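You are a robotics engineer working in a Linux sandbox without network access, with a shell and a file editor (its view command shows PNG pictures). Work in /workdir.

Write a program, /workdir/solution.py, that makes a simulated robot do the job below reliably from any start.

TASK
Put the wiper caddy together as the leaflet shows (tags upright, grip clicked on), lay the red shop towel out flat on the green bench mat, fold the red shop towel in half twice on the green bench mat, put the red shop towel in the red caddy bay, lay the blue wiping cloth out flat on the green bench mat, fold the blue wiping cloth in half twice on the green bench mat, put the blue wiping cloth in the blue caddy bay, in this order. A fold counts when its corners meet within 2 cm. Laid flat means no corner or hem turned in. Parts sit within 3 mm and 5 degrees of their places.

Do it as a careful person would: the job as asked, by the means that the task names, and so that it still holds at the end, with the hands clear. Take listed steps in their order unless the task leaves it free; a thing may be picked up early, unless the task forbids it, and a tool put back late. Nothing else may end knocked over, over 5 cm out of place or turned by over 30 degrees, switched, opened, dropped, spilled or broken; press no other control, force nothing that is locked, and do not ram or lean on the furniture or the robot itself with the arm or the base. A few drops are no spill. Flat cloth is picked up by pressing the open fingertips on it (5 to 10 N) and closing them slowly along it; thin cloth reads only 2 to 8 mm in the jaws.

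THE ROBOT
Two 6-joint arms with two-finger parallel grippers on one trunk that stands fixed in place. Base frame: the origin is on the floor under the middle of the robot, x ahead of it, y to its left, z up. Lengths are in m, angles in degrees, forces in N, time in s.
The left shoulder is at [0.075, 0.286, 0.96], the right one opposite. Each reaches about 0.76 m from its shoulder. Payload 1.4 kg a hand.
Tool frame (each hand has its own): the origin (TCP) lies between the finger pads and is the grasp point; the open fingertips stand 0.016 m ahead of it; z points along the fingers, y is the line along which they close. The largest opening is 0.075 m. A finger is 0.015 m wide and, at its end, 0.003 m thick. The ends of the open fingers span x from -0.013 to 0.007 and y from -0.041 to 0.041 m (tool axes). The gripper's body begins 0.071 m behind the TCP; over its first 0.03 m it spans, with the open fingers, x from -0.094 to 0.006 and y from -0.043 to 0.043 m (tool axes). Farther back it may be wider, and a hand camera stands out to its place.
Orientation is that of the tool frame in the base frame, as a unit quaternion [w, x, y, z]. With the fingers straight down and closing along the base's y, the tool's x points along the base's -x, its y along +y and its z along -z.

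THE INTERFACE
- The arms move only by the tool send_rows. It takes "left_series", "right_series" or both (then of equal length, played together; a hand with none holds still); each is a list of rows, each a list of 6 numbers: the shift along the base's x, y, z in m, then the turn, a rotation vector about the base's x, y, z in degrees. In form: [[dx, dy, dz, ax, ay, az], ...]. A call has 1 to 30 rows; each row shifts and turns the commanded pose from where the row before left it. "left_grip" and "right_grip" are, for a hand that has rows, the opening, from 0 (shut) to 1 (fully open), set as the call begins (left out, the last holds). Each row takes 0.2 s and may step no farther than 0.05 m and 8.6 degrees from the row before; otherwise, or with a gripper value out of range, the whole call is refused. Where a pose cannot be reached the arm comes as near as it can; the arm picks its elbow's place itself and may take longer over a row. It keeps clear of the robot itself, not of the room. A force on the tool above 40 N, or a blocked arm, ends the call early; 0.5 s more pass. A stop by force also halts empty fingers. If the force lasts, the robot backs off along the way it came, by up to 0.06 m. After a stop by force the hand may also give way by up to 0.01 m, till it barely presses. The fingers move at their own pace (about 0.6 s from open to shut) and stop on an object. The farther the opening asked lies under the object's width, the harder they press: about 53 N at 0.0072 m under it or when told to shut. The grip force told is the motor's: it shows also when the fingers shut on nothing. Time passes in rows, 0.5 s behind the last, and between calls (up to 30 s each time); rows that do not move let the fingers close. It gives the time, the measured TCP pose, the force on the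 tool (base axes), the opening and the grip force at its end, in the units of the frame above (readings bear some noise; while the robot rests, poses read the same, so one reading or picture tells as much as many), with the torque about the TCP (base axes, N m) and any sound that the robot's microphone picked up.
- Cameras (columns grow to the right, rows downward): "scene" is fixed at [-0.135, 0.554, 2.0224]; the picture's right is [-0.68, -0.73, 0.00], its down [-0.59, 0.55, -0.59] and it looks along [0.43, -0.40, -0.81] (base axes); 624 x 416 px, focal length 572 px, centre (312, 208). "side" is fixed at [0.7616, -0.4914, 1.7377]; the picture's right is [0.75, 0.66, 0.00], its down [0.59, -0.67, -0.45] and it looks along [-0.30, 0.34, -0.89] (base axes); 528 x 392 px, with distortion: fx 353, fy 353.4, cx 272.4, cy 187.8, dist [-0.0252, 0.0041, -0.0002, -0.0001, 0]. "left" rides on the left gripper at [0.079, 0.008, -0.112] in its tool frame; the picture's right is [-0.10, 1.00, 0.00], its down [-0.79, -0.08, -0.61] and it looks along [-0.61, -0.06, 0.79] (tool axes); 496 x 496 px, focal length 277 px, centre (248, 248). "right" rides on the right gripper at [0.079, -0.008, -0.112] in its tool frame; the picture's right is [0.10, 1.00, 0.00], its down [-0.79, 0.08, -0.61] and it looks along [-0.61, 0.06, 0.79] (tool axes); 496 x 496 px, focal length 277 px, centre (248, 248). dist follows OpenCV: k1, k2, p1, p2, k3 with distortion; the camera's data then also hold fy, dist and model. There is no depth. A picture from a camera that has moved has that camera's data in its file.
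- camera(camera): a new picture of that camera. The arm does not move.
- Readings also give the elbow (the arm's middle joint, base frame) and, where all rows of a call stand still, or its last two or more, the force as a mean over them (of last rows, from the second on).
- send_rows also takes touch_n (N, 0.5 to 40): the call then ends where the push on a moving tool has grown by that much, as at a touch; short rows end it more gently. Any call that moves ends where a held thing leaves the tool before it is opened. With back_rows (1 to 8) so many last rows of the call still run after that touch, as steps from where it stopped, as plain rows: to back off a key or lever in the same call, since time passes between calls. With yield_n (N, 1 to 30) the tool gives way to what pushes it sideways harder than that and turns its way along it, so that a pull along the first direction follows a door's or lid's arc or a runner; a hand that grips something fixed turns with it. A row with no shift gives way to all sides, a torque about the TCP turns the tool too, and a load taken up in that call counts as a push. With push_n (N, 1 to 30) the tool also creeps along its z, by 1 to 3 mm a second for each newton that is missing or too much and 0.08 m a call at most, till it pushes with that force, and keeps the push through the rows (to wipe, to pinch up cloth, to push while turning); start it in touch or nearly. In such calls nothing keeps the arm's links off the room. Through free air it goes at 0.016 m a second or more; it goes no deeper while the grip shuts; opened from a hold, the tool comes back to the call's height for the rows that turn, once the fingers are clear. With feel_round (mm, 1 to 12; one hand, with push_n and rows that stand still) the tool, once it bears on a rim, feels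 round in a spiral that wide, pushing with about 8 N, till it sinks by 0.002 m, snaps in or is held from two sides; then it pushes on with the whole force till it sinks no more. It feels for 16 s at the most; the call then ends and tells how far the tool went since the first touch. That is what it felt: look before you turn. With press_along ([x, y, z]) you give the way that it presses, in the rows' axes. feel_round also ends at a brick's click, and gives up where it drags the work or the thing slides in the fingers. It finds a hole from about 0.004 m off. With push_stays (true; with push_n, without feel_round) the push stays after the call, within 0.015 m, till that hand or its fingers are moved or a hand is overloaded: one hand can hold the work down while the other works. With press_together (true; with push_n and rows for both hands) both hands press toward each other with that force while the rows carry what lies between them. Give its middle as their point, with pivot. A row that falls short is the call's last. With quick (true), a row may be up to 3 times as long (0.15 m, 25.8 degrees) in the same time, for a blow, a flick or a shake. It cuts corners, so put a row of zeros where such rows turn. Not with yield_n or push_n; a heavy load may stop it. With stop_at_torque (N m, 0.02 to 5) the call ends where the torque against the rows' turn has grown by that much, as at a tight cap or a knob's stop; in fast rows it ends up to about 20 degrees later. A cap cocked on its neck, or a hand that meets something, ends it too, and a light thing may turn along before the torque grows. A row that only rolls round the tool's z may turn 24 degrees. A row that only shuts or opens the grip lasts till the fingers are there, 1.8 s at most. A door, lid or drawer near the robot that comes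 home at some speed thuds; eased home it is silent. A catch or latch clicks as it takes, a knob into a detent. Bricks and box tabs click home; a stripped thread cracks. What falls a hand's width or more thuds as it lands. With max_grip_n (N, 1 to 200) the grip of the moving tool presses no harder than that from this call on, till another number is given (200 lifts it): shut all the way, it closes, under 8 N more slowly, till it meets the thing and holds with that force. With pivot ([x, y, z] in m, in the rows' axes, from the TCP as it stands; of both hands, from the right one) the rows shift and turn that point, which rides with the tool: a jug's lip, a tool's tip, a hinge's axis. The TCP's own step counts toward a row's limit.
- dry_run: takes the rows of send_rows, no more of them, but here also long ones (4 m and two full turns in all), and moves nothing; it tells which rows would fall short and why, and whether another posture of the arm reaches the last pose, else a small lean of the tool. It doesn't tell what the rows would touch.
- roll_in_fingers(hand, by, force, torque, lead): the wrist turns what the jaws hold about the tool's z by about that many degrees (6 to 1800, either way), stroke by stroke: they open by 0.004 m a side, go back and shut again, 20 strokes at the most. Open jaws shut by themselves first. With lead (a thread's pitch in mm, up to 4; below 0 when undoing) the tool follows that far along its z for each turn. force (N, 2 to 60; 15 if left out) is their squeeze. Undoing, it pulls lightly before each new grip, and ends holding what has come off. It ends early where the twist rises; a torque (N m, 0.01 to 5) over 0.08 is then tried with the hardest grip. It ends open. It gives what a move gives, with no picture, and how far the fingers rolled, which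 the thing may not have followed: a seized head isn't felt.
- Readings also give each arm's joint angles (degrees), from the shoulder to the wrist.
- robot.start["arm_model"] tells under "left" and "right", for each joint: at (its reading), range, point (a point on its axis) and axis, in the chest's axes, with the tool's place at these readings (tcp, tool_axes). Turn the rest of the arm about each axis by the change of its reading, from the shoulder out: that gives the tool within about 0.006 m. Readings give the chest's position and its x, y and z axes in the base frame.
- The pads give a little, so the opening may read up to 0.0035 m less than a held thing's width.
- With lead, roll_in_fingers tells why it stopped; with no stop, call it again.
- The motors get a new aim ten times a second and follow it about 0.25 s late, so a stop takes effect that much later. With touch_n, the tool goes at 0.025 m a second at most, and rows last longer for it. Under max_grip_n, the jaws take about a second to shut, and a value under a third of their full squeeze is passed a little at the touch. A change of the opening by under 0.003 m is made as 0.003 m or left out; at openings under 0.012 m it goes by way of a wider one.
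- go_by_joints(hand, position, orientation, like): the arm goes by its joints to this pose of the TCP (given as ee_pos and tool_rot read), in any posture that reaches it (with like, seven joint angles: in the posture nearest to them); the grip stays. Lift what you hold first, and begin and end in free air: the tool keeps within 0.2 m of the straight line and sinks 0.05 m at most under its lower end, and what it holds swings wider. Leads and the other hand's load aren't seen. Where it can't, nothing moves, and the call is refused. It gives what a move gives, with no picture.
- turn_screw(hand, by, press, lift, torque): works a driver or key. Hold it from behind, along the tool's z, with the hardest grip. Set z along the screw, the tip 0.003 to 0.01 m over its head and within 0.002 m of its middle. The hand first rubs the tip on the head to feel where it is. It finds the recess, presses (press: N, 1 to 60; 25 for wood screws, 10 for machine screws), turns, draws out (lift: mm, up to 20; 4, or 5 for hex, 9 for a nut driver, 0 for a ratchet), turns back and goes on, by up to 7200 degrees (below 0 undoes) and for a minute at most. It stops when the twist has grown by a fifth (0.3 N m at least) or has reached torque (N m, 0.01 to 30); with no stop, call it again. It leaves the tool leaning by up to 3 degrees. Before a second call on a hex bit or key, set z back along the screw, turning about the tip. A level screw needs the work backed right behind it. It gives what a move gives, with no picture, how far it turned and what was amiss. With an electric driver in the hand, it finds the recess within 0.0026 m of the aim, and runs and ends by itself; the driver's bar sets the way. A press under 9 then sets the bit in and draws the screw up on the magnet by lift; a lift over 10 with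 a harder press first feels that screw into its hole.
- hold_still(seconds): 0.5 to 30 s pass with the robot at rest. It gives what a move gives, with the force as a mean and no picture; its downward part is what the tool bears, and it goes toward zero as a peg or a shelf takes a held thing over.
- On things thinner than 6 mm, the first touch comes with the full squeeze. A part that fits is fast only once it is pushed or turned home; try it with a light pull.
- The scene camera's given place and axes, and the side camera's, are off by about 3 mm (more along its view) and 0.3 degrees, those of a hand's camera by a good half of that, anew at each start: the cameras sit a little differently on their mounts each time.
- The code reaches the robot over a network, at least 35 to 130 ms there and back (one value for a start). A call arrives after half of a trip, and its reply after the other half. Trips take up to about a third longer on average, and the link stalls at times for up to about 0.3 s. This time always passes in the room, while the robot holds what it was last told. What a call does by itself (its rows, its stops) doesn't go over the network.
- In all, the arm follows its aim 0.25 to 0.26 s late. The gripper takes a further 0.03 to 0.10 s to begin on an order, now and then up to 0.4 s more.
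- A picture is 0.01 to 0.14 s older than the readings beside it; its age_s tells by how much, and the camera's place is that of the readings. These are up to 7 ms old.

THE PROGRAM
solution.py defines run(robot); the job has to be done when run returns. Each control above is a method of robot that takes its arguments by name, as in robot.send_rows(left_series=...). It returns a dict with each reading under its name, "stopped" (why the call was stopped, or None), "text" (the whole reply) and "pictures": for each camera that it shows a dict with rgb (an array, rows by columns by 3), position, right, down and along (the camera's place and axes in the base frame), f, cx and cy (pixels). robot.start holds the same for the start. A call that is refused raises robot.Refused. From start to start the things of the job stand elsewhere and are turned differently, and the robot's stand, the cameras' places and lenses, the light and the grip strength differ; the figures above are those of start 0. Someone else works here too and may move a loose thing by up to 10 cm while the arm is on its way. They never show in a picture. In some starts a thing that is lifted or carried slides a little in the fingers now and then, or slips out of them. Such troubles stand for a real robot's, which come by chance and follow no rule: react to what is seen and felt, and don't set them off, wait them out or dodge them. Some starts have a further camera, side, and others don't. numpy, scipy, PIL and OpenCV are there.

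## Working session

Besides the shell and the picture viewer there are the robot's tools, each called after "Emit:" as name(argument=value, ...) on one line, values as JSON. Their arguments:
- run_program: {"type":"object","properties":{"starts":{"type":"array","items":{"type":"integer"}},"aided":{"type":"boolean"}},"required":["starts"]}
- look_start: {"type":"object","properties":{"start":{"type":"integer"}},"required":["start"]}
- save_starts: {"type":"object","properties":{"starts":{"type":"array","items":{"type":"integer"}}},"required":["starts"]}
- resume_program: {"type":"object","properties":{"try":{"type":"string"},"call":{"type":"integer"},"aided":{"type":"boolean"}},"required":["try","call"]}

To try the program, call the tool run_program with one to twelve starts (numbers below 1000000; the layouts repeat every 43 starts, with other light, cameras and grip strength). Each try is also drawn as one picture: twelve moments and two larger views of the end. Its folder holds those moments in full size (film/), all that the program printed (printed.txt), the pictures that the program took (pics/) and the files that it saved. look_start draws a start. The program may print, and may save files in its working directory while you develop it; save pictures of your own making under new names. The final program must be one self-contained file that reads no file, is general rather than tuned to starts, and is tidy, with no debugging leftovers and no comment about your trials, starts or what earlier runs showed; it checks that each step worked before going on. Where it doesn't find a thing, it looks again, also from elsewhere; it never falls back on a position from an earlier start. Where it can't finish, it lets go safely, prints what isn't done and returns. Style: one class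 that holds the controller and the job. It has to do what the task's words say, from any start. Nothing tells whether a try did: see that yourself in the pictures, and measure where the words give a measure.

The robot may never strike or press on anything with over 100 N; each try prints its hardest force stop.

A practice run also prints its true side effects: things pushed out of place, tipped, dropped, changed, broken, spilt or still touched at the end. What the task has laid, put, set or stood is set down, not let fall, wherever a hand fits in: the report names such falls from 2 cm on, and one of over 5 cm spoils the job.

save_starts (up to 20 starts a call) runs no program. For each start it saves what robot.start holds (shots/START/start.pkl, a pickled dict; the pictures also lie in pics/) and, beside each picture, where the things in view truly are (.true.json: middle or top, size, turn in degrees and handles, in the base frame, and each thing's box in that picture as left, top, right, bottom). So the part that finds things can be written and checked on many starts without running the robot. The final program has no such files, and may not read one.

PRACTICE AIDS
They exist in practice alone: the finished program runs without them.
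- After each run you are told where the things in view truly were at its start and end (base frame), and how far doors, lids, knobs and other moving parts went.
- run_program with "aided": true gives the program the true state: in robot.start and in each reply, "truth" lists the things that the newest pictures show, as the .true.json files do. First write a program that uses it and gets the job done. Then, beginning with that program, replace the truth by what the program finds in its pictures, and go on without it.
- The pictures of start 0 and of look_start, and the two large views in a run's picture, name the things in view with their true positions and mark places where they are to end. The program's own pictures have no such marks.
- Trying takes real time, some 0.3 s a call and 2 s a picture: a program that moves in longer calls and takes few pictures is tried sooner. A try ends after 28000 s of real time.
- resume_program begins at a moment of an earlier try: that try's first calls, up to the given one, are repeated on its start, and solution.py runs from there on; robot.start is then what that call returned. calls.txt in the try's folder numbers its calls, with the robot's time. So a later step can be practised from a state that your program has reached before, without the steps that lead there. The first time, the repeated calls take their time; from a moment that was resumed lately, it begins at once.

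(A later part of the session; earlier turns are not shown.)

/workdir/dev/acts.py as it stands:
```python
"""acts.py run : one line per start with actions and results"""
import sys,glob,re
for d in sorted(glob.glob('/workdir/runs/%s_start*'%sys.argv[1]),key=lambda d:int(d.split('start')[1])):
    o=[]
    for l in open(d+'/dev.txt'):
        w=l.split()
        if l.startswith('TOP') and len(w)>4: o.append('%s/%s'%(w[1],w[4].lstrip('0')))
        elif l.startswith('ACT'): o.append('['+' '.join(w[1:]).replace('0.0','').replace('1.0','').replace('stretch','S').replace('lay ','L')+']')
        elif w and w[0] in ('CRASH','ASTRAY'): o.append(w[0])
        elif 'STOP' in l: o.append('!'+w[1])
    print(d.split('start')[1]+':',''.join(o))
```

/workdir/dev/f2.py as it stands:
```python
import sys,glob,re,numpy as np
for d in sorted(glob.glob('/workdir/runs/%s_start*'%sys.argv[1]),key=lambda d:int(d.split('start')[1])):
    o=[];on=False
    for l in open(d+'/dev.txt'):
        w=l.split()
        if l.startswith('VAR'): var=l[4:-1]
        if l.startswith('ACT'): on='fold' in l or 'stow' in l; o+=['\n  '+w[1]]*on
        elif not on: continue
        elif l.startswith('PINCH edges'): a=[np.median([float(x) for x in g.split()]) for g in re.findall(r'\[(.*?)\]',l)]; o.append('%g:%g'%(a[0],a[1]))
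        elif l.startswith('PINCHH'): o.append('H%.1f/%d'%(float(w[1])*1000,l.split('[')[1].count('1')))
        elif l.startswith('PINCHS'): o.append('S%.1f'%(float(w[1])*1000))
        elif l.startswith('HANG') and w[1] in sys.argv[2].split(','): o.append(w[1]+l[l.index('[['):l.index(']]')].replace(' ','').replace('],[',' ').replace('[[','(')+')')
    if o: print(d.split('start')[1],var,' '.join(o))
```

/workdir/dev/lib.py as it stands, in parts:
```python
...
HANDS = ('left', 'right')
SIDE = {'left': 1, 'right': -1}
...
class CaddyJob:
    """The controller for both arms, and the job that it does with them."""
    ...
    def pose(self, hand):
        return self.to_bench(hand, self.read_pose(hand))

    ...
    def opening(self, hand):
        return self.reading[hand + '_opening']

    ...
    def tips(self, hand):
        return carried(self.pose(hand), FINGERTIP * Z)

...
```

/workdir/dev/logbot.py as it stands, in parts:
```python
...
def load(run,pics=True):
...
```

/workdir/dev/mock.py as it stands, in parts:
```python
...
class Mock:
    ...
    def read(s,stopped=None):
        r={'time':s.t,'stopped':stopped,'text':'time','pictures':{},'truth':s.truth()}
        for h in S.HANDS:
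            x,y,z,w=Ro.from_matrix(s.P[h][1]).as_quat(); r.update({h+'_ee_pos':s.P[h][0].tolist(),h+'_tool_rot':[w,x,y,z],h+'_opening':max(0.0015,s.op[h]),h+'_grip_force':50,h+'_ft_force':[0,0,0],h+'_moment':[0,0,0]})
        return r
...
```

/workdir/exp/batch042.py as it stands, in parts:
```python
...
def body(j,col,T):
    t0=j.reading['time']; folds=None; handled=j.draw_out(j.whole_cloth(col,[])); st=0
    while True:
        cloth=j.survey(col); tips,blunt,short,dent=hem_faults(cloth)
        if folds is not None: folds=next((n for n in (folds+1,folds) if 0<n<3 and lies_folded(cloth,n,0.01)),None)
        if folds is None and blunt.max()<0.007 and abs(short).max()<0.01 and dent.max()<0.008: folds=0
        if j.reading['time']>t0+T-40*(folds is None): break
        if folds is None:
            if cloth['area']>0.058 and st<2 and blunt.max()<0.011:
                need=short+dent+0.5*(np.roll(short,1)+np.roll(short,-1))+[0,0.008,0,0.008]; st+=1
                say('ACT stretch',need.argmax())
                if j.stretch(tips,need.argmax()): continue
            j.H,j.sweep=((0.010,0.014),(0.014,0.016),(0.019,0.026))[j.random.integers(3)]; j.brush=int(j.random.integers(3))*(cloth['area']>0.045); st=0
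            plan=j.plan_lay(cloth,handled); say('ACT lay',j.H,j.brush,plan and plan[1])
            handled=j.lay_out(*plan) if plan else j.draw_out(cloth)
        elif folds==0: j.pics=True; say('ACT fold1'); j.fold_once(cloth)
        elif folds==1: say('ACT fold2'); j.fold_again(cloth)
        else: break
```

View /workdir/v/a.png

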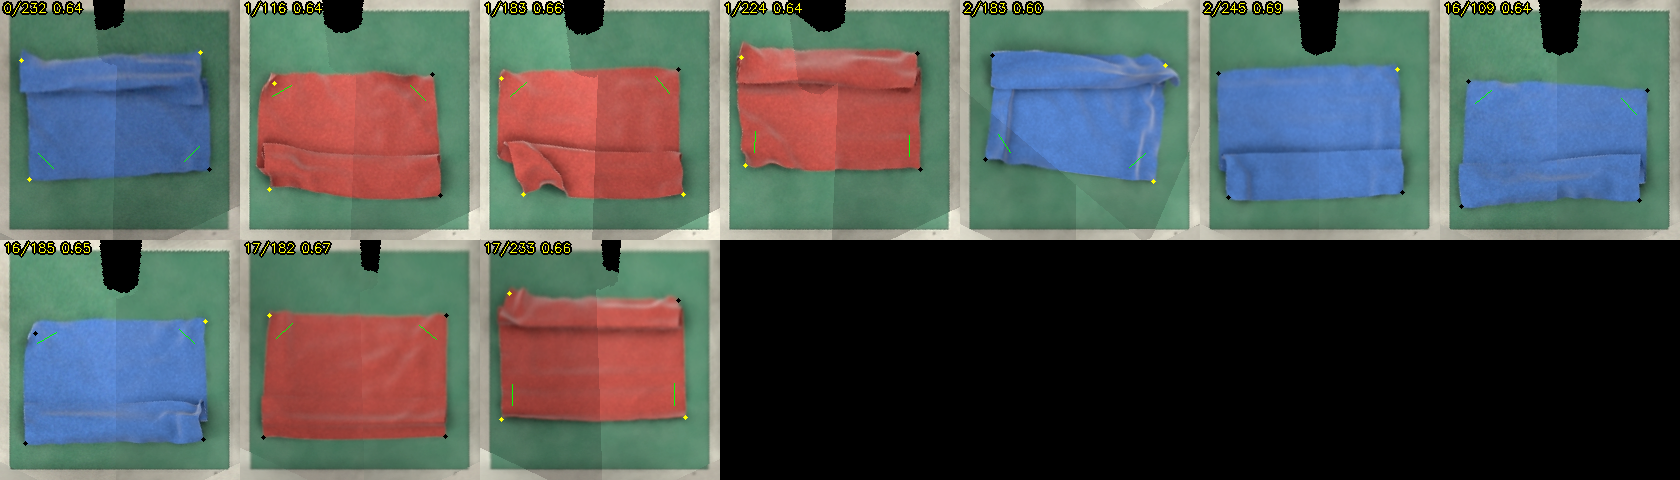

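```bash
cd /workdir; sed -n '/def cloth_shape/,$p' src/10_head.py; cat dev/devtail.py
```

```text
def cloth_shape(colour, views):
    """A cloth as seen from above: its mask on the bench's map, outline, area, middle and corners,
    and the points of the outline beyond which no view has seen; None if there is no cloth."""
    grid = level_grid(MAP_LOW, MAP_HIGH, MAP_STEP, CLOTH_TOP)
    share, known = np.ones(grid.shape[:2], np.float32), np.zeros(grid.shape[:2], bool)
    for view in views:
        pixels = project(view, grid)
        clear = sample(view['clear'].astype(np.float32), pixels) > 0.99
        share = np.where(clear, np.minimum(share, sample(view[colour].astype(np.float32), pixels)), share)
        known |= clear
    mask = cv2.morphologyEx((known & (share > 0.5)).astype(np.uint8), cv2.MORPH_OPEN, disc(1))
    lines = cv2.findContours(cv2.morphologyEx(mask, cv2.MORPH_CLOSE, disc(2)), cv2.RETR_EXTERNAL, cv2.CHAIN_APPROX_NONE)[0]
    line = max(lines, key=cv2.contourArea, default=None)
    if line is None or cv2.contourArea(line) * MAP_STEP ** 2 < 0.005:
        return None
    mask = cv2.drawContours(np.zeros_like(mask), [line], -1, 1, -1)
    cells = line[:, 0, ::-1]
    outline = even_loop(MAP_LOW + MAP_STEP * cells)
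    return {'colour': colour, 'mask': mask, 'outline': outline, 'area': mask.sum() * MAP_STEP ** 2,
            'depth': cv2.distanceTransform(mask, cv2.DIST_L2, 5) * MAP_STEP,
            'middle': grid[mask > 0].mean(0)[:2], 'corners': outline_corners(outline),
            'unseen': (MAP_LOW + MAP_STEP * cells)[cv2.erode(known.astype(np.uint8), disc(2))[tuple(cells.T)] == 0]}


def on_map(image, points):
    return sample(image, ((np.asarray(points)[..., :2] - MAP_LOW) / MAP_STEP)[..., ::-1])


def pinch_spot(cloth, target, yaw, width):
    """The point nearest the target at which both fingertips, that far apart, come down on the cloth."""
    points = level_grid(target - 0.06, target + 0.06, 0.002, 0.0).reshape(-1, 3)
    depth = np.min([on_map(cloth['depth'], points + way * (width / 2 + 0.002) * toward(yaw + 90) + end * toward(yaw))
                    for way in (1, -1) for end in (-0.007, 0.005)], 0)
    return points[np.argmin(length(points[:, :2] - target) + 10 * np.maximum(0.008 - depth, 0)), :2]


def even_loop(points):
    """A closed line, smoothed, running anticlockwise in steps of one millimetre."""
    points = gaussian_filter1d(points, 1.2, axis=0, mode='wrap')
    if cross(points, np.roll(points, -1, 0)).sum() < 0:
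        points = points[::-1]
    points = np.r_[points, points[:1]]
    run = np.r_[0, np.cumsum(length(np.diff(points, axis=0)))]
    return np.stack([np.interp(np.arange(0, run[-1], 0.001), run, axis) for axis in points.T], 1)


def fit_line(points):
    """A point on the best line through the points, and its direction from the first toward the last."""
    middle = points.mean(0)
    direction = np.linalg.svd(points - middle, full_matrices=False)[2][0]
    return middle, direction * np.sign(direction @ (points[-1] - points[0]))


def outline_corners(outline):
    """The jutting corners of an outline, with the direction of both sides and how far each runs straight."""
    back, ahead = outline - np.roll(outline, 14, 0), np.roll(outline, -14, 0) - outline
    bend = np.degrees(np.arctan2(cross(back, ahead), (back * ahead).sum(1)))
    corners = []
    for index in np.flatnonzero((bend > 28) & (bend == maximum_filter1d(bend, 31, mode='wrap'))):
        sides, runs = [], []
        for way in (-1, 1):
            points = outline[(index + way * np.arange(4, 400)) % len(outline)]
            sides.append(fit_line(points[:28])[1])
            runs.append(next((n for n in range(16, 390, 4)
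                              if abs(cross(unit(points[n] - points[0]), points[:n] - points[0])).max() > 0.002 + 2e-5 * n),
                             390) * 0.001)
        corners.append({'index': index, 'point': outline[index], 'sides': sides, 'runs': runs,
                        'inward': unit(sides[0] + sides[1]),
                        'angle': np.degrees(np.arccos(np.clip(sides[0] @ sides[1], -1, 1)))})
    return corners


def corner_merit(corner):
    """How much a corner of the outline looks like a corner of the cloth itself, from 0 to 1."""
    square = np.exp(-((corner['angle'] - 90) / 20) ** 2)
    pointed = np.clip((100 - corner['angle']) / 30, 0, 1)
    return square * np.prod(np.minimum(1, np.array(corner['runs']) / 0.06)) + 0.35 * pointed * (1 - square)


def likely_hems(cloth):
    """Pairs of the outline's corners with their merit, those first that most look like the ends of one hem."""
    hems = []
    for a, b in itertools.permutations(cloth['corners'], 2):
        span = b['point'] - a['point']
        between = np.roll(cloth['outline'], -a['index'], 0)[:(b['index'] - a['index']) % len(cloth['outline'])]
        bulge = cross(between - a['point'], unit(span)).max()
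        share = length(span) / CLOTH_SIDE
        straight = np.exp(-bulge / 0.025) * share ** 2
        if share > 0.4:
            merit = (0.25 + corner_merit(a)) * (0.25 + corner_merit(b)) * (0.15 + straight if share < 1.05 else 0.05)
            hems.append((merit, a, b))
    return sorted(hems, key=lambda hem: -hem[0])


def cloth_corners(cloth):
    """The corners of the four-sided figure that best fits a cloth's outline: far left, near left, near right, far right."""
    outline = cloth['outline']
    yaw = wrap(cv2.minAreaRect(outline.astype(np.float32))[2], 90)
    tips = [(outline @ toward(yaw + 45 + 90 * k)[:2]).argmax() for k in range(4)]
    lines = []
    for first, last in zip(np.roll(tips, 1), tips):
        side = np.roll(outline, -first, 0)[:max((last - first) % len(outline), 12)]
        lines.append(fit_line(side[len(side) // 12:-(len(side) // 12)]))
    return np.array([a + along * cross(b - a, across) / max(cross(along, across), 0.1)
                     for (a, along), (b, across) in zip(lines, lines[1:] + lines[:1])])


def rectangle_faults(cloth, depth, width):
    """How a cloth's outline differs from a rectangle that lies square to the robot: by how much each side
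    is too long (left, near, right, far), how much of each corner is missing, and its deepest dent or bulge."""
    corners, outline = cloth_corners(cloth), cloth['outline']
    sides = np.roll(corners, -1, 0) - corners
    off = cross(outline[:, None] - corners, unit(sides)).max(1)
    return length(sides) - [depth, width] * 2, length(outline[:, None] - corners).min(0), abs(off).max()


def hem_faults(cloth):
    """For a cloth that lies nearly open: its four tips in the order of cloth_corners(), how much of each
    is turned in, and how much too short and how dented the hem is that follows each."""
    outline = cloth['outline']
    yaw = wrap(cv2.minAreaRect(outline.astype(np.float32))[2], 90)
    ends, blunt = [], []
    for k in range(4):
        diagonal = toward(yaw + 45 + 90 * k)[:2]
        out = outline @ diagonal
        ends.append(out.argmax())
        blunt.append(np.ptp(cross(outline[out > out.max() - 0.01], diagonal)) / 2 - 0.012)
    tips = outline[ends]
    hems = np.roll(tips, -1, 0) - tips
    dents = [abs(cross(np.roll(outline, -first, 0)[:(last - first) % len(outline) + 1] - outline[first], unit(hem))).max()
             for first, last, hem in zip(ends, np.roll(ends, -1), hems)]
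    return tips, np.array(blunt), CLOTH_SIDE - length(hems), np.array(dents)


def lies_folded(cloth, folds, slack):
    """Whether a cloth lies square on the mat with the outline that it has after so many clean folds."""
    sides, missing, dent = rectangle_faults(cloth, *FOLDED_SIZE[folds])
    return (sides.min() > -0.008 - slack and sides.max() < 0.011 + slack and missing.max() < 0.007 + 0.003 * folds + slack
            and dent < 0.006 + 0.002 * folds + slack and abs(cloth['outline']).max() < MAT_HALF + 0.003 + slack)


def hem_edges(view, colour, point, inward):
    """How far inward of a point a folded cloth begins, and how far the dark edge of its upper layer lies."""
    reach = np.arange(-0.03, 0.05, 0.0005)
    lines = point + reach[:, None] * inward + np.linspace(-0.024, 0.024, 35)[:, None, None] * np.cross(Z, inward)
    pixels = project(view, lines)
    cloth, clear, light = (sample(image.astype(np.float32), pixels).reshape(7, 5, -1).mean(1)
                           for image in (view[colour], view['clear'], np.log(view['image'].max(2) + 10)))
    lower = reach[(cloth > 0.5).argmax(1)]
    dark = cv2.morphologyEx(light, cv2.MORPH_BLACKHAT, np.ones((1, 9))) * (clear > 0.9) * (reach > lower[:, None] + 0.003)
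    upper = np.where(dark.max(1) > 0.08, reach[dark.argmax(1)], lower)
    say('PINCH edges', (lower * 1000).round(1), (upper * 1000).round(1), dark.max(1).round(2))
    return np.median(lower), np.median(upper)

# ======================= development harness (not part of the final program)
import sys, pickle, time, os, traceback, builtins
sys.path.insert(0, '/workdir/dev')
from logbot import Log
np.set_printoptions(precision=4, suppress=True, linewidth=200)
cv2.setNumThreads(1)
def say(*a):
    with open('dev.txt', 'a') as f: builtins.print(*a, file=f)
class Dev(CaddyJob):
    def __init__(self, robot):
        self.robot = Log(robot); self.reading = robot.start
        if 'right' in robot.start['pictures'] and 'left' in robot.start['pictures']: super().__init__(self.robot)
        self.t0 = time.time(); os.makedirs('st', exist_ok=True)
    def state(self): return {k: v for k, v in self.__dict__.items() if k not in ('robot', 'reading', 't0', 'overview')}
    def mark(self, name=''):
        pickle.dump(self.state(), open('st/%04d.pkl' % self.robot.n, 'wb')); say('### MARK', name, 'call', self.robot.n, 'real %.0f' % (time.time() - self.t0), 'sim', self.reading.get('time'))
    def restore(self, run, call):
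        self.__dict__.update(pickle.load(open('/workdir/runs/%s/st/%04d.pkl' % (run, call), 'rb'))); self.robot.n = call; self.overview = []; self.__dict__.setdefault('parts', {}); self.__dict__.setdefault('leaflet', (np.array([0.25,0,0.0]), turn(Y,30))); self.__dict__.setdefault('gains', {n: np.ones(3, np.float32) for n in ('left','right','scene','side')})
    def send(self, paths, openings=None, **options):
        t = time.time(); goal = {h: p[-1] for h, p in paths.items()}; ok = super().send(paths, openings, **options); r = self.reading
        who = [f.name for f in traceback.extract_stack()[:-1] if f.name not in ('send', 'move', 'shift', 'set_fingers')][-1]
        say(self.robot.n, who, '%dr %.0fs t=%.0f' % (len(next(iter(paths.values()))), time.time() - t, r['time']), *['| %s %s e%s F%s op %.1f/%.0f' % (h[0], (self.pose(h)[0] * 1000).round(1).tolist(), ((self.read_pose(h)[0] - goal[h][0]) * 1000).round(1).tolist(), r[h + '_ft_force'], r[h + '_opening'] * 1000, r[h + '_grip_force']) for h in paths], options or '', '' if ok else 'STOP %s' % r['stopped'])
        extra = [l for l in r['text'].split('\n') if not l.startswith(('time', 'left_', 'right_', 'chest', 'left joints', 'right joints', 'stops so far'))]
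        if extra: say('    >>', extra)
        return ok
    def picture(self, name):
        view = super().picture(name); view['n'] = self.robot.n; self.keep(view); return view
    def keep(self, view):
        with open('views.pkl', 'ab') as f: pickle.dump(dict({k: v for k, v in view.items() if not (isinstance(v, np.ndarray) and v.size > 1000)}, gain=self.gains[view['name']], bench=self.bench, caddy=self.caddy, truth=dict(self.robot.truth), hands={h: (self.pose(h), self.opening(h)) for h in HANDS}), f)
    def look(self, hand):
        before = self.pose(hand); view = super().look(hand); self.keep(view)
        say(self.robot.n, 'look', hand, 'support', view['support'], 'innov', ((view['tool'][0] - before[0]) * 1000).round(1), np.degrees(to_rotvec(view['tool'][1] @ before[1].T)).round(2), '' if not self.caddy else 'caddy %s %.2f' % ((self.caddy[0][:2] * 1000).round(1), heading(self.caddy[1][:, 0])))
        return view
    def true(self, name, key='centre'):
        return np.array(self.robot.truth[name][key]) - np.array(self.robot.truth['green bench mat']['top']) + MAT_TOP * Z
    def report(self, name, held=None):
        self.picture('right')
        t = self.robot.truth; n = {'grip': 'carry grip'}.get(name, name); o = ''
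        if 'wiper caddy' in t:
            c = t['wiper caddy']; R = turn(Z, c['yaw'] + 90); p = R.T @ (np.array(t[n]['centre']) - c['centre']) + [0, 0.004, 0.025 - PART_SIZE[name][2] / 2] - PART_SEAT[name][0]
            o = 'true %s yaw %.0f tilt %s caddy %s' % ((turn(Z, -PART_SEAT[name][1]) @ p * 1000).round(0), wrap(t[n].get('yaw', 0) - c['yaw'] - 90 - PART_SEAT[name][1], 180), t[n].get('tilt'), (self.true('wiper caddy')[:2] * 1000 - [40, -301]).round())
        if held:
            b = compose(inverse(self.seat_of(name)), compose(self.pose('right'), held)); o += ' belief %s %s' % ((b[0] * 1000).round(1), np.degrees(to_rotvec(b[1])).round(1))
        say('REPORT', self.robot.n, name, o)
NAME = {'red': 'red shop towel', 'blue': 'blue wiping cloth'}
def _plan(self, P): pickle.dump((self.seen_n, P), open('plans.pkl', 'ab'))
def _shot(self, t, cams=('left',)):
    if not self.pics: return
    for h in cams: self.picture(h)
    self.corners(t)
def _corners(self, t):
    c = self.true(self.nm, 'own_corners'); say('HANG', t, (c*1000).round().astype(int).tolist(), np.sort(length(c[:, None] - c[None])[np.triu_indices(4, 1)] * 1000).round())
def _whole(self, colour, views):
    n0 = self.robot.n; cloth = CaddyJob.whole_cloth(self, colour, views); self.nm = NAME[colour]; self.seen_n = self.robot.n
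    if cloth:
        cloth['ns'] = [v['n'] for v in views]; pickle.dump((self.robot.n, cloth), open('cloths.pkl', 'ab'))
        try: f = [np.round(x * 1000).astype(int).tolist() for x in (rectangle_faults(cloth, 0, 0) if cloth['area'] < 0.045 else hem_faults(cloth)[1:])]
        except Exception as e: f = repr(e)
        say('TOP', self.robot.n, colour, '%.4f' % cloth['area'], self.robot.truth.get(self.nm, {}).get('lies_open'), f, 't=%.0f' % self.reading['time'])
        if self.nm in self.robot.truth: self.corners('top')
        self.mark('seen')
    return cloth
Dev.plan, Dev.shot, Dev.corners, Dev.whole_cloth = _plan, _shot, _corners, _whole
Dev.pics = False; Dev.seen_n = 0; Dev.random = np.random.default_rng(0); Dev.H = 0.014; Dev.sweep = 0.014; Dev.tilt = 7; Dev.fol = 0.028
Dev.deep = 0.017
Dev.lead = 0.0
```

```bash
cd /workdir; cat dev/logbot.py; sed -n 1,75p src/10_head.py; grep -n "^def " src/10_head.py | awk -F'def ' '{printf "%s ", $2}'; echo; sed -n '/^def hand_rotation/,/^def swing/p' src/10_head.py; ls runs/042_start0
```

```text
import pickle,time,numpy as np,cv2,os
class Log:
    """dev wrapper: records every call"""
    def __init__(s,robot):
        s._r=robot; s.start=robot.start; s.Refused=robot.Refused; s.n=0; s.f=open('log.pkl','wb'); s.t0=time.time()
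        os.makedirs('im',exist_ok=True)
        s.truth={}
        s._rec('start',{},robot.start,0)
    def _rec(s,name,kw,r,dt):
        d=dict(r); P={}
        for c,p in (r.get('pictures') or {}).items():
            p=dict(p); fn='im/%04d_%s.png'%(s.n,c); cv2.imwrite(fn,p.pop('rgb')[...,::-1],[cv2.IMWRITE_PNG_COMPRESSION,1]); p['file']=fn; P[c]=p
        d['pictures']=P
        for t in r.get('truth') or []: s.truth[t['name']]=t
        pickle.dump((s.n,name,kw,d,dt),s.f); s.f.flush()
    def __getattr__(s,name):
        fn=getattr(s._r,name)
        def call(**kw):
            t=time.time(); s.n+=1
            r=fn(**kw); s._rec(name,kw,r,time.time()-t); return r
        return call
def load(run,pics=True):
    out=[]
    with open(run+'/log.pkl','rb') as f:
        while True:
            try: e=pickle.load(f)
            except Exception: break
            if pics:
                for p in e[3]['pictures'].values(): p['rgb']=cv2.imread(run+'/'+p['file'])[...,::-1].copy()
            out.append(e)
    return out
"""Assemble the wiper caddy, then spread, fold and stow the two cloths.

Places are in metres in the bench frame: its origin is on the bench top under
the middle of the green mat, x runs away from the robot, y to its left, z up.
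A pose is a pair (position, rotation matrix).
"""
import itertools
import re

import cv2
import numpy as np
from scipy.ndimage import gaussian_filter1d, maximum_filter1d
from scipy.optimize import least_squares, minimize
from scipy.spatial.transform import Rotation

HANDS = ('left', 'right')
SIDE = {'left': 1, 'right': -1}
OTHER = {'left': 'right', 'right': 'left'}
X, Y, Z = np.eye(3)

# The robot.
FINGERS_DOWN = np.diag([-1.0, 1.0, -1.0])
ARM_FOOT = np.array([0.06, 0.3, 0.96])
SHOULDER_OFFSET, UPPER_ARM, WRIST_LINK = 0.02, 0.264, 0.074
FOREARM = np.array([0.245, 0.0, 0.06])
WRIST_TO_TCP = np.array([0.044, 0.0, 0.1663])
TOOL_IN_WRIST = np.array([[0.0, 0.0, 1.0], [0.0, 1.0, 0.0], [-1.0, 0.0, 0.0]])
JOINT_RANGE = np.radians([[-148, 173], [-88, 118], [30, 175], [-88, 88], [2, 178], [-118, 118]])
JOINT_STIFFNESS = np.array([80.0, 80.0, 80.0, 10.0, 10.0, 10.0])
TRUNK_FRONT, TRUNK_TOP, NEAREST_REACH = 0.16, 0.9, 0.17
FULL_OPENING = 0.075
FINGERTIP = 0.016
# Balls (x, y, z in the tool frame, radius) that cover the fingers, the gripper and its camera.
HAND_BALLS = np.array([[-0.003, 0, 0.0, 0.018], [-0.02, 0, -0.03, 0.03], [-0.02, 0.025, -0.065, 0.03],
                       [-0.02, -0.025, -0.065, 0.03], [-0.072, 0.025, -0.065, 0.03], [-0.072, -0.025, -0.065, 0.03],
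                       [-0.048, 0, -0.11, 0.036], [-0.048, 0, -0.16, 0.036], [0.03, 0, -0.118, 0.014],
                       [0.077, 0, -0.118, 0.018]])
FINGER_OUTLINE = np.array([[0.004, 0, 0.018], [0.004, 0.003, 0.018], [0.003, 0.029, -0.056], [0.003, 0.029, -0.07],
                           [0.003, 0, -0.07], [-0.05, 0, -0.028], [-0.095, 0, -0.045]])
BODY_OUTLINE = np.array([[0.003, 0, -0.052], [0.003, 0.05, -0.052], [0.0, 0.05, -0.11], [0.0, 0, -0.11]])
# Spread of the terms that make up an arm's pose error, as error_terms() orders them.
ERROR_SPREAD = np.r_[[0.03] * 6, [0.01] * 3, [0.012] * 2, [0.0025] * 3, 0.0023, [0.0005] * 5,
                     [0.012] * 3, [0.003] * 12, [0.0005] * 3]
POSE_NOISE = np.r_[[0.0007] * 3, [0.0015] * 3]

# The bench, the mat, the caddy and the leaflet.
BENCH_HEIGHT = 0.74
MAT_HALF, MAT_TOP, MAT_COLOUR = 0.165, 0.002, np.array([0.65, 1.0, 0.8])
PATCH_HALF, PATCH_TOP = np.array([0.06, 0.065]), 0.005
BAY_X = {'red': -0.0972, 'blue': 0.0972}
CADDY_HALF, CADDY_TOP = np.array([0.193, 0.1]), 0.05
CADDY_WALLS = [((0, 0.0985, 0), (0.386, 0.003, 0.05)), ((0, -0.0985, 0), (0.386, 0.003, 0.05)),
               ((0.1915, 0, 0), (0.003, 0.2, 0.05)), ((-0.1915, 0, 0), (0.003, 0.2, 0.05))]
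LEAFLET_SIZE, LEAFLET_LEAN = (0.02, 0.42, 0.306), 30

# The caddy's parts: their sizes, how high their feet are in their stands, and how much of them a stand hides.
PART_SIZE = {'divider': (0.192, 0.005, 0.084), 'grip': (0.09, 0.024, 0.026),
             'red tag': (0.06, 0.004, 0.07), 'blue tag': (0.06, 0.004, 0.07)}
PART_FOOT = {'divider': 0.006, 'grip': 0.001, 'red tag': 0.006, 'blue tag': 0.006}
STAND_DEPTH = 0.02
# Where their feet belong in the caddy's frame (place and yaw), and how high above that they begin to go in.
PART_SEAT = {'divider': ((0, 0, 0.004), 90), 'grip': ((0, 0, 0.074), 90),
             'red tag': ((-0.0997, 0.1028, 0.004), 0), 'blue tag': ((0.0997, 0.1028, 0.004), 0)}
PART_MOUTH = {'divider': 0.046, 'grip': 0.014, 'red tag': 0.032, 'blue tag': 0.032}
PART_MATCH = 0.36
CARRY_HEIGHT = 0.19

# The cloths, and the part of the bench that is mapped to find them.
CLOTH_SIDE, CLOTH_TOP = 0.27, 0.004
FOLDED_SIZE = CLOTH_SIDE / np.array([(1, 1), (2, 1), (2, 2)])
PINCH_WIDTH, PINCH_FORCE = 0.036, 7.0
MAP_LOW, MAP_HIGH, MAP_STEP = np.array([-0.3, -0.22]), np.array([0.38, 0.6]), 0.0015


# ---------------------------------------------------------------- geometry
unit(vector): length(vector): cross(a, b): turn(axis, degrees): from_rotvec(vector): to_rotvec(rotation): heading(vector): toward(degrees): wrap(degrees, period=360): at_height(point, z): shifted(pose, shift): compose(outer, inner): inverse(pose): carried(pose, points): nudged(pose, twist, about=None): twist_between(start, end): hand_rotation(yaw, lean=0.0, lean_heading=None): tipped(tilt): swing_and_yaw(rotation): jacobian(function, x): arm_joints(hand, pose): arm_axes(hand, q): arm_balls(hand, pose): ball_gap(a, b): jaw_points(pose, opening): box_corners(foot, size): box_gap(points, foot, size): error_terms(hand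, pose, play): project(view, points, camera=None): rays(view, pixels, camera=None): on_plane(view, pixels, z, camera=None): sample(image, pixels, outside=0): disc(radius): colour_masks(rgb): white_balance(rgb): outline_points(view, mask, spacing=3): rectangle_misfit(view, pixels, camera, place, half): robust_fit(misfit, covariance, scales): covered(view, bodies): hidden_pixels(view, opening, balls): level_grid(low, high, step, z): cloth_shape(colour, views): on_map(image, points): pinch_spot(cloth, target, yaw, width): even_loop(points): fit_line(points): outline_corners(outline): corner_merit(corner): likely_hems(cloth): cloth_corners(cloth): rectangle_faults(cloth, depth, width): hem_faults(cloth): lies_folded(cloth, folds, slack): hem_edges(view, colour, point, inward): 
def hand_rotation(yaw, lean=0.0, lean_heading=None):
    """Fingers down and turned by yaw, then with their tips swung out toward lean_heading."""
    lean_heading = yaw if lean_heading is None else lean_heading
    return turn(toward(lean_heading - 90), lean) @ turn(Z, yaw) @ FINGERS_DOWN


def tipped(tilt):
    """The rotation that tips the upright toward a level vector by as many degrees as that is long."""
    return from_rotvec(np.radians(np.cross(Z, tilt)))


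def swing_and_yaw(rotation):
calls.txt
cloths.pkl
dev.txt
film
film.png
im
log.pkl
pics
plans.pkl
printed.txt
solution.py
st
views.pkl
```

```bash
cd /workdir; cat > dev/p1.py <<'E'
import sys,re,glob,pickle,ast,numpy as np
sys.path.insert(0,'/workdir/dev')
from lib import *
import lib
from logbot import load
np.set_printoptions(precision=1,suppress=True,linewidth=200)
for run in sys.argv[1:]:
  for d in sorted(glob.glob('/workdir/runs/%s_start*'%run)):
    L=open(d+'/dev.txt').read().split('\n')
    log=None
    for i,l in enumerate(L):
        if not l.startswith('ACT fold1'): continue
        log=log or {e[0]:e for e in load(d,False)}
        n=int([x for x in L[:i] if x.startswith('TOP')][-1].split()[1])
        top=[x for x in L[:i] if x.startswith('HANG top')][-1]; C=np.array(ast.literal_eval(top[top.index('[['):top.index(']]')+2]),float)
        j=CaddyJob.__new__(CaddyJob); j.__dict__.update(pickle.load(open(d+'/st/%04d.pkl'%n,'rb')))
        up=next((x for x in L[i:] if x.startswith('HANG up1')),None); aft=next((x for x in L[i:] if x.startswith('HANG top')),None)
        if not up or not aft: continue
        U,A=[np.array(ast.literal_eval(x[x.index('[['):x.index(']]')+2]),float) for x in (up,aft)]
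        seg=L[i:L.index(up,i)]
        pr=[int(x.split()[0]) for x in seg if ' press ' in x]
        for h in HANDS:
            k=[q for q in np.argsort(-C[:,0]) if C[q,1]*SIDE[h]>0]
            mid=C[k,0].mean(); o=[]
            p=[q for q in pr if h+'_series' in log[q][2]][-1]
            for c in (p,p+1):
                j.reading=log[c][3]; R=j.pose(h)[1]; y=R[:,1]*np.sign(R[0,1])
                o.append('dx %5.1f z %4.1f roll %4.1f'%(j.tips(h)[0]*1000-mid,j.tips(h)[2]*1000,np.degrees(np.arcsin(y[2]))))
            print(d[-11:],n,h[0],len(pr),' | '.join(o),'op %.1f'%(j.opening(h)*1000),'len %.0f'%(C[k[0],0]-C[k[1],0]),'hang far-longer %4.0f'%(U[k[1],2]-U[k[0],2]),'after',(A[k[1]]-A[k[0]]))
E
python3 dev/p1.py 042 040 039 038 037 2>&1 | tail -40
```

```text
/042_start0 203 l 1 dx   2.4 z  7.4 roll  0.0 | dx   1.6 z  7.6 roll  0.0 op 2.2 len 274 hang far-longer    4 after [5. 5. 0.]
/042_start0 203 r 1 dx  -3.3 z  0.8 roll -0.2 | dx  -2.8 z  0.8 roll  0.0 op 1.3 len 273 hang far-longer  -13 after [-14.   5.  -1.]
/042_start1 127 l 1 dx  -3.5 z  2.7 roll  0.4 | dx  -8.7 z  2.3 roll -0.9 op 1.9 len 268 hang far-longer    0 after [-1.  2.  1.]
/042_start1 127 r 1 dx   1.4 z  4.9 roll  0.3 | dx  -1.4 z  4.8 roll -0.4 op 1.9 len 273 hang far-longer    1 after [ 1.  6. 10.]
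/042_start2 140 l 1 dx  -4.7 z  6.1 roll  0.4 | dx  -6.0 z  5.8 roll -0.2 op 2.3 len 273 hang far-longer    2 after [ 2. -6.  9.]
/042_start2 140 r 1 dx  -7.8 z  4.3 roll  0.2 | dx -10.0 z  4.3 roll  0.0 op 2.0 len 275 hang far-longer    1 after [2. 0. 2.]
042_start21 87 l 1 dx  -2.0 z  2.7 roll -0.1 | dx  -3.4 z  2.7 roll -0.4 op 2.1 len 270 hang far-longer    3 after [ 3. -8.  3.]
042_start21 87 r 1 dx  -0.3 z  5.0 roll -0.0 | dx  -0.3 z  5.1 roll  0.0 op 2.1 len 270 hang far-longer    0 after [-4.  1.  0.]
042_start25 129 l 2 dx  -6.0 z  4.2 roll -0.4 | dx  -4.4 z  4.4 roll -0.1 op 2.0 len 273 hang far-longer    4 after [-1. -2.  7.]
042_start25 129 r 2 dx  -2.3 z  8.3 roll -0.6 | dx   0.7 z  7.9 roll -0.2 op 2.6 len 270 hang far-longer   -1 after [-2. -9. 10.]
042_start27 113 l 1 dx  -1.4 z  5.3 roll  0.2 | dx  -2.2 z  5.4 roll -0.1 op 2.3 len 272 hang far-longer    1 after [-2. 24. -5.]
042_start27 113 r 1 dx  -0.3 z  7.2 roll  0.1 | dx  -0.8 z  7.4 roll -0.0 op 2.3 len 268 hang far-longer   -4 after [-22.  21.   0.]
/042_start3 149 l 1 dx   1.7 z  3.8 roll  0.2 | dx   2.5 z  3.7 roll  0.2 op 2.3 len 265 hang far-longer    1 after [ 3. -5. 15.]
/042_start3 149 r 1 dx   1.1 z  5.7 roll  0.4 | dx  -0.4 z  5.6 roll  0.1 op 2.0 len 264 hang far-longer    4 after [ 3. -2. 10.]
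```

```bash
cd /workdir; grep -A22 "ACT fold1" runs/042_start27/dev.txt | cut -c1-230 | head -24; python3 dev/f2.py 042 top,up2 | cut -c1-200 | head -40
```

```text
ACT fold1
114 pinch 14r 3s t=226 | l [-3.7, 122.9, 37.9] e[2.8, -1.0, 4.8] F[-1.9, 0.4, 0.9] op 36.1/0 | r [0.9, -121.2, 34.2] e[0.8, 0.3, 1.2] F[-0.8, -0.4, 0.3] op 36.1/0 {'max_grip_n': 200} 
115 press 6r 3s t=228 | l [-7.1, 124.2, 21.2] e[13.9, -6.5, 21.4] F[1.0, 0.3, 9.9] op 35.9/0 | r [0.4, -121.5, 22.9] e[11.6, 5.3, 19.9] F[-2.4, -0.6, 10.5] op 36.1/0  
116 pinch 1r 16s t=233 | l [-7.7, 124.9, 21.3] e[13.2, -5.8, 21.5] F[-1.3, 0.2, 9.1] op 2.3/41 | r [-0.1, -121.4, 23.1] e[11.1, 5.4, 20.1] F[-0.9, 0.9, 9.0] op 2.3/26  
117 pinch 3r 5s t=234 | l [-5.7, 125.3, 50.6] e[0.2, 0.2, -0.3] F[-0.4, -0.3, -0.3] op 2.3/42 | r [0.7, -120.3, 48.3] e[0.2, 1.9, -2.6] F[1.4, 1.5, -1.3] op 2.3/26  
118 follow 11r 9s t=237 | l [-121.0, 144.6, 161.1] e[4.8, -2.2, 2.7] F[1.4, -2.2, 0.3] op 2.3/41 | r [-123.2, -107.9, 156.1] e[2.9, 4.5, -1.4] F[1.0, 1.2, -0.6] op 2.3/26  
HANG up1 [[-111, -126, 26], [-122, -106, 22], [-133, 161, 21], [-113, 141, 20]] [ 23.  28. 247. 267. 267. 288.]
120 follow 12r 14s t=241 | l [37.4, 143.3, 25.6] e[0.8, -2.2, 2.8] F[1.6, -1.3, -2.4] op 2.3/41 | r [37.6, -110.4, 31.7] e[0.5, 3.2, 4.9] F[-2.7, 0.1, 1.2] op 2.3/26  
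121 follow 2r 4s t=242 | l [38.8, 141.7, 27.8] e[1.6, 0.5, 2.1] F[-0.6, -0.8, 0.7] op 16.1/0 | r [37.4, -108.4, 31.9] e[-0.4, 0.3, 2.2] F[-0.2, -0.5, 0.4] op 16.1/0  
122 follow 6r 6s t=244 | l [55.9, 141.1, 116.4] e[1.4, -0.4, -1.4] F[3.2, -1.3, 0.2] op 16.1/0 | r [53.6, -109.0, 115.8] e[-1.0, -0.9, -5.5] F[-1.1, -0.9, -0.6] op 16.1/0  
123 survey 10r 3s t=246 | l [-128.2, 131.4, 331.2] e[1.7, 1.4, 1.2] F[1.6, -1.1, 0.6] op 0.0/37 | r [-128.6, -130.1, 327.1] e[1.4, -0.0, -3.0] F[1.2, -1.2, -0.5] op 0.0/37  
124 look left support 265 innov [-0.8 -0.8  0.5] [-0.15  0.01 -0.19] caddy [  40.1 -304.8] 0.16
125 look right support 334 innov [-0.  -1.   0.1] [ 0.    0.11 -0.21] caddy [  40.1 -304.9] 0.08
TOP 125 blue 0.0400 0.52 [[139, 285, 144, 279], [3, 3, 18, 6], 13] t=246
HANG top [[-73, -134, 3], [-95, -113, 3], [-91, 158, 4], [-89, 134, 9]] [ 25.  30. 247. 269. 271. 293.]
### MARK seen call 125 real 641 sim 246.5
ACT fold2
126 park 8r 3s t=250 | r [-161.7, -435.8, 248.1] e[-0.4, 0.9, -1.9] F[-0.4, 0.7, -1.5] op 0.0/38  
127 hover 9r 3s t=252 | l [-84.4, 12.3, 38.9] e[0.0, -1.7, 3.3] F[-0.6, 1.3, 0.4] op 36.1/0 {'max_grip_n': 200} 
PINCH edges [-1.5 -1.5 -1.5 -1.5 -2.  -1.5 -1.5] [-1.5 -1.5 -1.5 -1.5 -2.  -1.5 -1.5] [0.02 0.01 0.01 0.01 0.02 0.01 0.02]
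129 press 5r 4s t=254 | l [-84.6, 14.2, 22.9] e[4.9, -4.6, 9.7] F[-1.0, 0.1, 4.0] op 36.1/0  
130 take_hems 4r 5s t=256 | l [-71.3, 14.3, 23.4] e[-8.0, -1.5, 8.0] F[-2.0, 0.0, 3.6] op 36.1/0  
PINCH edges [11.5 11.  10.5 10.  10.   9.5  9. ] [11.5 11.  10.5 10.  10.   9.5  9. ] [0.01 0.01 0.02 0.01 0.02 0.   0.  ]
0 red 0.0 
  fold1 top(-80,-133,4 -101,144,3 -96,149,3 -94,-128,3) 
  fold2 -1:-1 3.5:10.5 3.5:15 3.5:20 3:15.5 H3.3/0 S2.0 up2(-90,176,14 -87,178,11 -71,186,13 -65,173,20) top(-97,134,4 -93,144,4 -84,142,10 -76,119,4)
1 blue 0.003 
  fold1 top(-61,159,4 -87,-115,14 -88,-121,4 -60,157,3) 
  fold2 -6.5:-6 -8:7 -5.5:9.5 H3.0/0 S1.9 up2(-62,179,14 -76,159,23 -85,167,12 -80,171,14) top(-73,138,8 -82,120,3 -85,137,3 -84,137,5)
2 red 0.006 
  fold1 top(-90,-124,5 -88,148,15 -90,154,6 -92,-124,3) 
  fold2 -0.5:-0.5 0:15.5 0:14.5 H3.9/0 S2.7 up2(-89,159,22 -75,197,21 -87,192,13 -93,165,13) top(-95,123,3 -87,133,20 -96,137,7 -98,132,3)
3 blue 0.0 
  fold1 top(-88,-125,13 -91,-123,3 -94,149,3 -91,144,18) 
  fold2 -3:-3 -2.5:14 -3:10.5 H2.0/0 S2.9 up2(-96,161,27 -103,170,24 -97,179,26 -92,207,36) top(-107,116,3 -105,126,6 -102,134,3 -86,130,21)
21 blue 0.0 
  fold1 top(-87,150,3 -71,-129,3 -75,-128,3 -84,142,6) 
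  fold2 -1.5:-1.5 -1.5:15.5 -1.5:14 H0.0/9 -1.5:12.5 H0.0/9 -1.5:-1.5 -2:-2 -2.5:-2 -2.5:-2 -2:-2 -2:-1.5 8.5:12 6.5:6.5 5.5:5.5 5.5:5.5 4.5:4.5 21.5:21.5 25.5:25.5 30:30 33.5:33.5 top(-88,136,3 -75,-
25 blue 0.003 
  fold1 top(-42,-124,18 -40,-115,8 -46,152,3 -47,150,10) 
  fold2 -3:-3 -1.5:14 -2:10.5 H3.5/2 S2.6 up2(-41,167,15 -45,184,14 -55,187,13 -38,194,15) top(-49,130,3 -49,137,5 -60,138,5 -45,141,13)
27 blue 0.0 
  fold1 top(-73,-134,3 -95,-113,3 -91,158,4 -89,134,9) 
  fold2 -1.5:-1.5 10:10 12:12.5 15:15 20:20.5 28:28 top(-75,-129,3 -89,-104,3 -90,149,8 -89,130,7) 
  fold2 10.5:10.5 16:17 20:24.5 23:35 23:36.5 21:35 H3.5/3 S0.0 top(-82,-115,3 -83,-75,3 -93,124,11 -93,116,7)
```

```bash
cd /workdir; python3 dev/acts.py 042 | cut -c1-420
```

```text
0: 28/.2640/.27[L14 0 -]57/.6[L14 0 ]71/.81[S 2]78/.87[S 3]85/.91[L19 2 -]100/.97[S 1]108/.98[S 1]116/.98[L14 1 ]134/.9[S 3]142/.92[S 3]149/.95[L14 2 -]164/.85[S 2]171/.84[S 3]180/.91[L1 2 ]195/.98[S 3]203/1.0[fold1]215/.49[fold2]244/.27
1: 28/.2240/.37[L14 0 ]56/.46[L1 0 -]71/.63[L19 2 ]90/.91[S 0]97/.93[S 3]104/.93[L19 1 -]119/.92[S 1]127/.98[fold1]139/.5[fold2]164/.26
2: 28/.2542/.34[L19 0 -]57/.45[L14 0 ]!pinch!survey74/.95[L1 1 -]94/.95[S 1]104/.96[S 1]114/.96[L1 1 ]130/.96[S 1]140/1.0[fold1]152/.5[fold2]177/.26
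3: 30/.2342/.27[L19 0 ]58/.28[L1 0 -]75/.44[L14 0 ]89/.48[L19 0 ]103/.73[L14 1 ]117/.81[S 0]125/.94[S 3]132/.92[L14 1 -]149/.98[fold1]161/.49[fold2]186/.26
8: 30/.2842/.29[L14 0 ]59/.77[S 1][L1 0 -]75/.95[S 0]!hover!press!stroke86/.95[S 0]!hover!press96/.96[L14 1 ]112/.95[S 2]121/.97[S 1]129/.99[L19 0 ]144/.98[S 0]154/.98[S 1]164/.98[L19 0 -]179/.97[S 1]189/.99[S 1]199/.99[L1 0 ]214/.98
16: 28/.2540/.22[L1 0 -]53/.39[L19 0 ]70/.68[L14 0 -]86/.91[S 1]96/.9[S 0]106/.9[L1 2 ]123/.92[S 3]132/.94[S 3]141/.93[L1 2 -]158/.96[S 3]167/.97[S 3]176/.95[L14 2 ]195/.85[S 3]205/.87
17: 30/.2742/.32[L1 0 -]57/.45[L14 0 ]71/.88[S 0]78/.86[L14 1 -]93/.89[S 1]101/.9[S 0]108/.89[L1 0 ]125/.92[S 1]133/.97[L19 2 ]148/.92[L19 2 -]163/.94[L14 0 ]180/.92[L14 1 -]194/.84
18: 28/.2640/.33[L19 0 -]54/.41[L14 0 ]68/.61[L19 1 -]!follow83/.57[L19 0 ]!pinch93/.59[L14 0 -]!follow106/.62[L19 0 ]!follow!follow!follow124/.49[L14 0 -]137/.5[L19 0 ]!follow!follow153/.34[L19 0 -]!follow172/.41[L19 0 ]!follow!follow!follow186/.36
21: 30/.1942/.22[L19 0 -]58/.37[L19 0 ]73/.78[S 2]80/.96[S 3]87/.99[fold1]99/.49[fold2]162/.43[L19 0 -]180/.49[L19 0 ]197/.68[L19 2 -]220/.93[S 1]228/.94[S 1]235/.94
25: 30/.2342/.25[L14 0 -]61/.55[L19 0 ]75/.84[S 2][L1 0 -]91/.86[L1 2 ]109/.96[S 0]119/.99[S 3]129/1.0[fold1]145/.51[fold2]170/.26
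27: 30/.2542/.38[L19 0 -]56/.37[L19 0 -]75/.36[L1 0 ]89/.63[L19 2 -]105/.94[S 3]113/.99[fold1]125/.52[fold2]144/.47[fold2]174/.44[L1 0 ]187/.53[L14 0 -]204/.52[L14 0 ]217/.6
28: 32/.3344/.25[L14 0 ]61/.41[L1 0 -]74/.54[L1 0 ]87/.82[L19 2 -]103/.88[L14 0 ]117/.91[S 1]125/.94[S 2]133/.94[L19 2 -]152/.93[S 2]160/.94[S 2]168/.94[L19 2 ]183/.92[S 1]191/.95[S 3]198/.98[L1 0 -]211/.93
```

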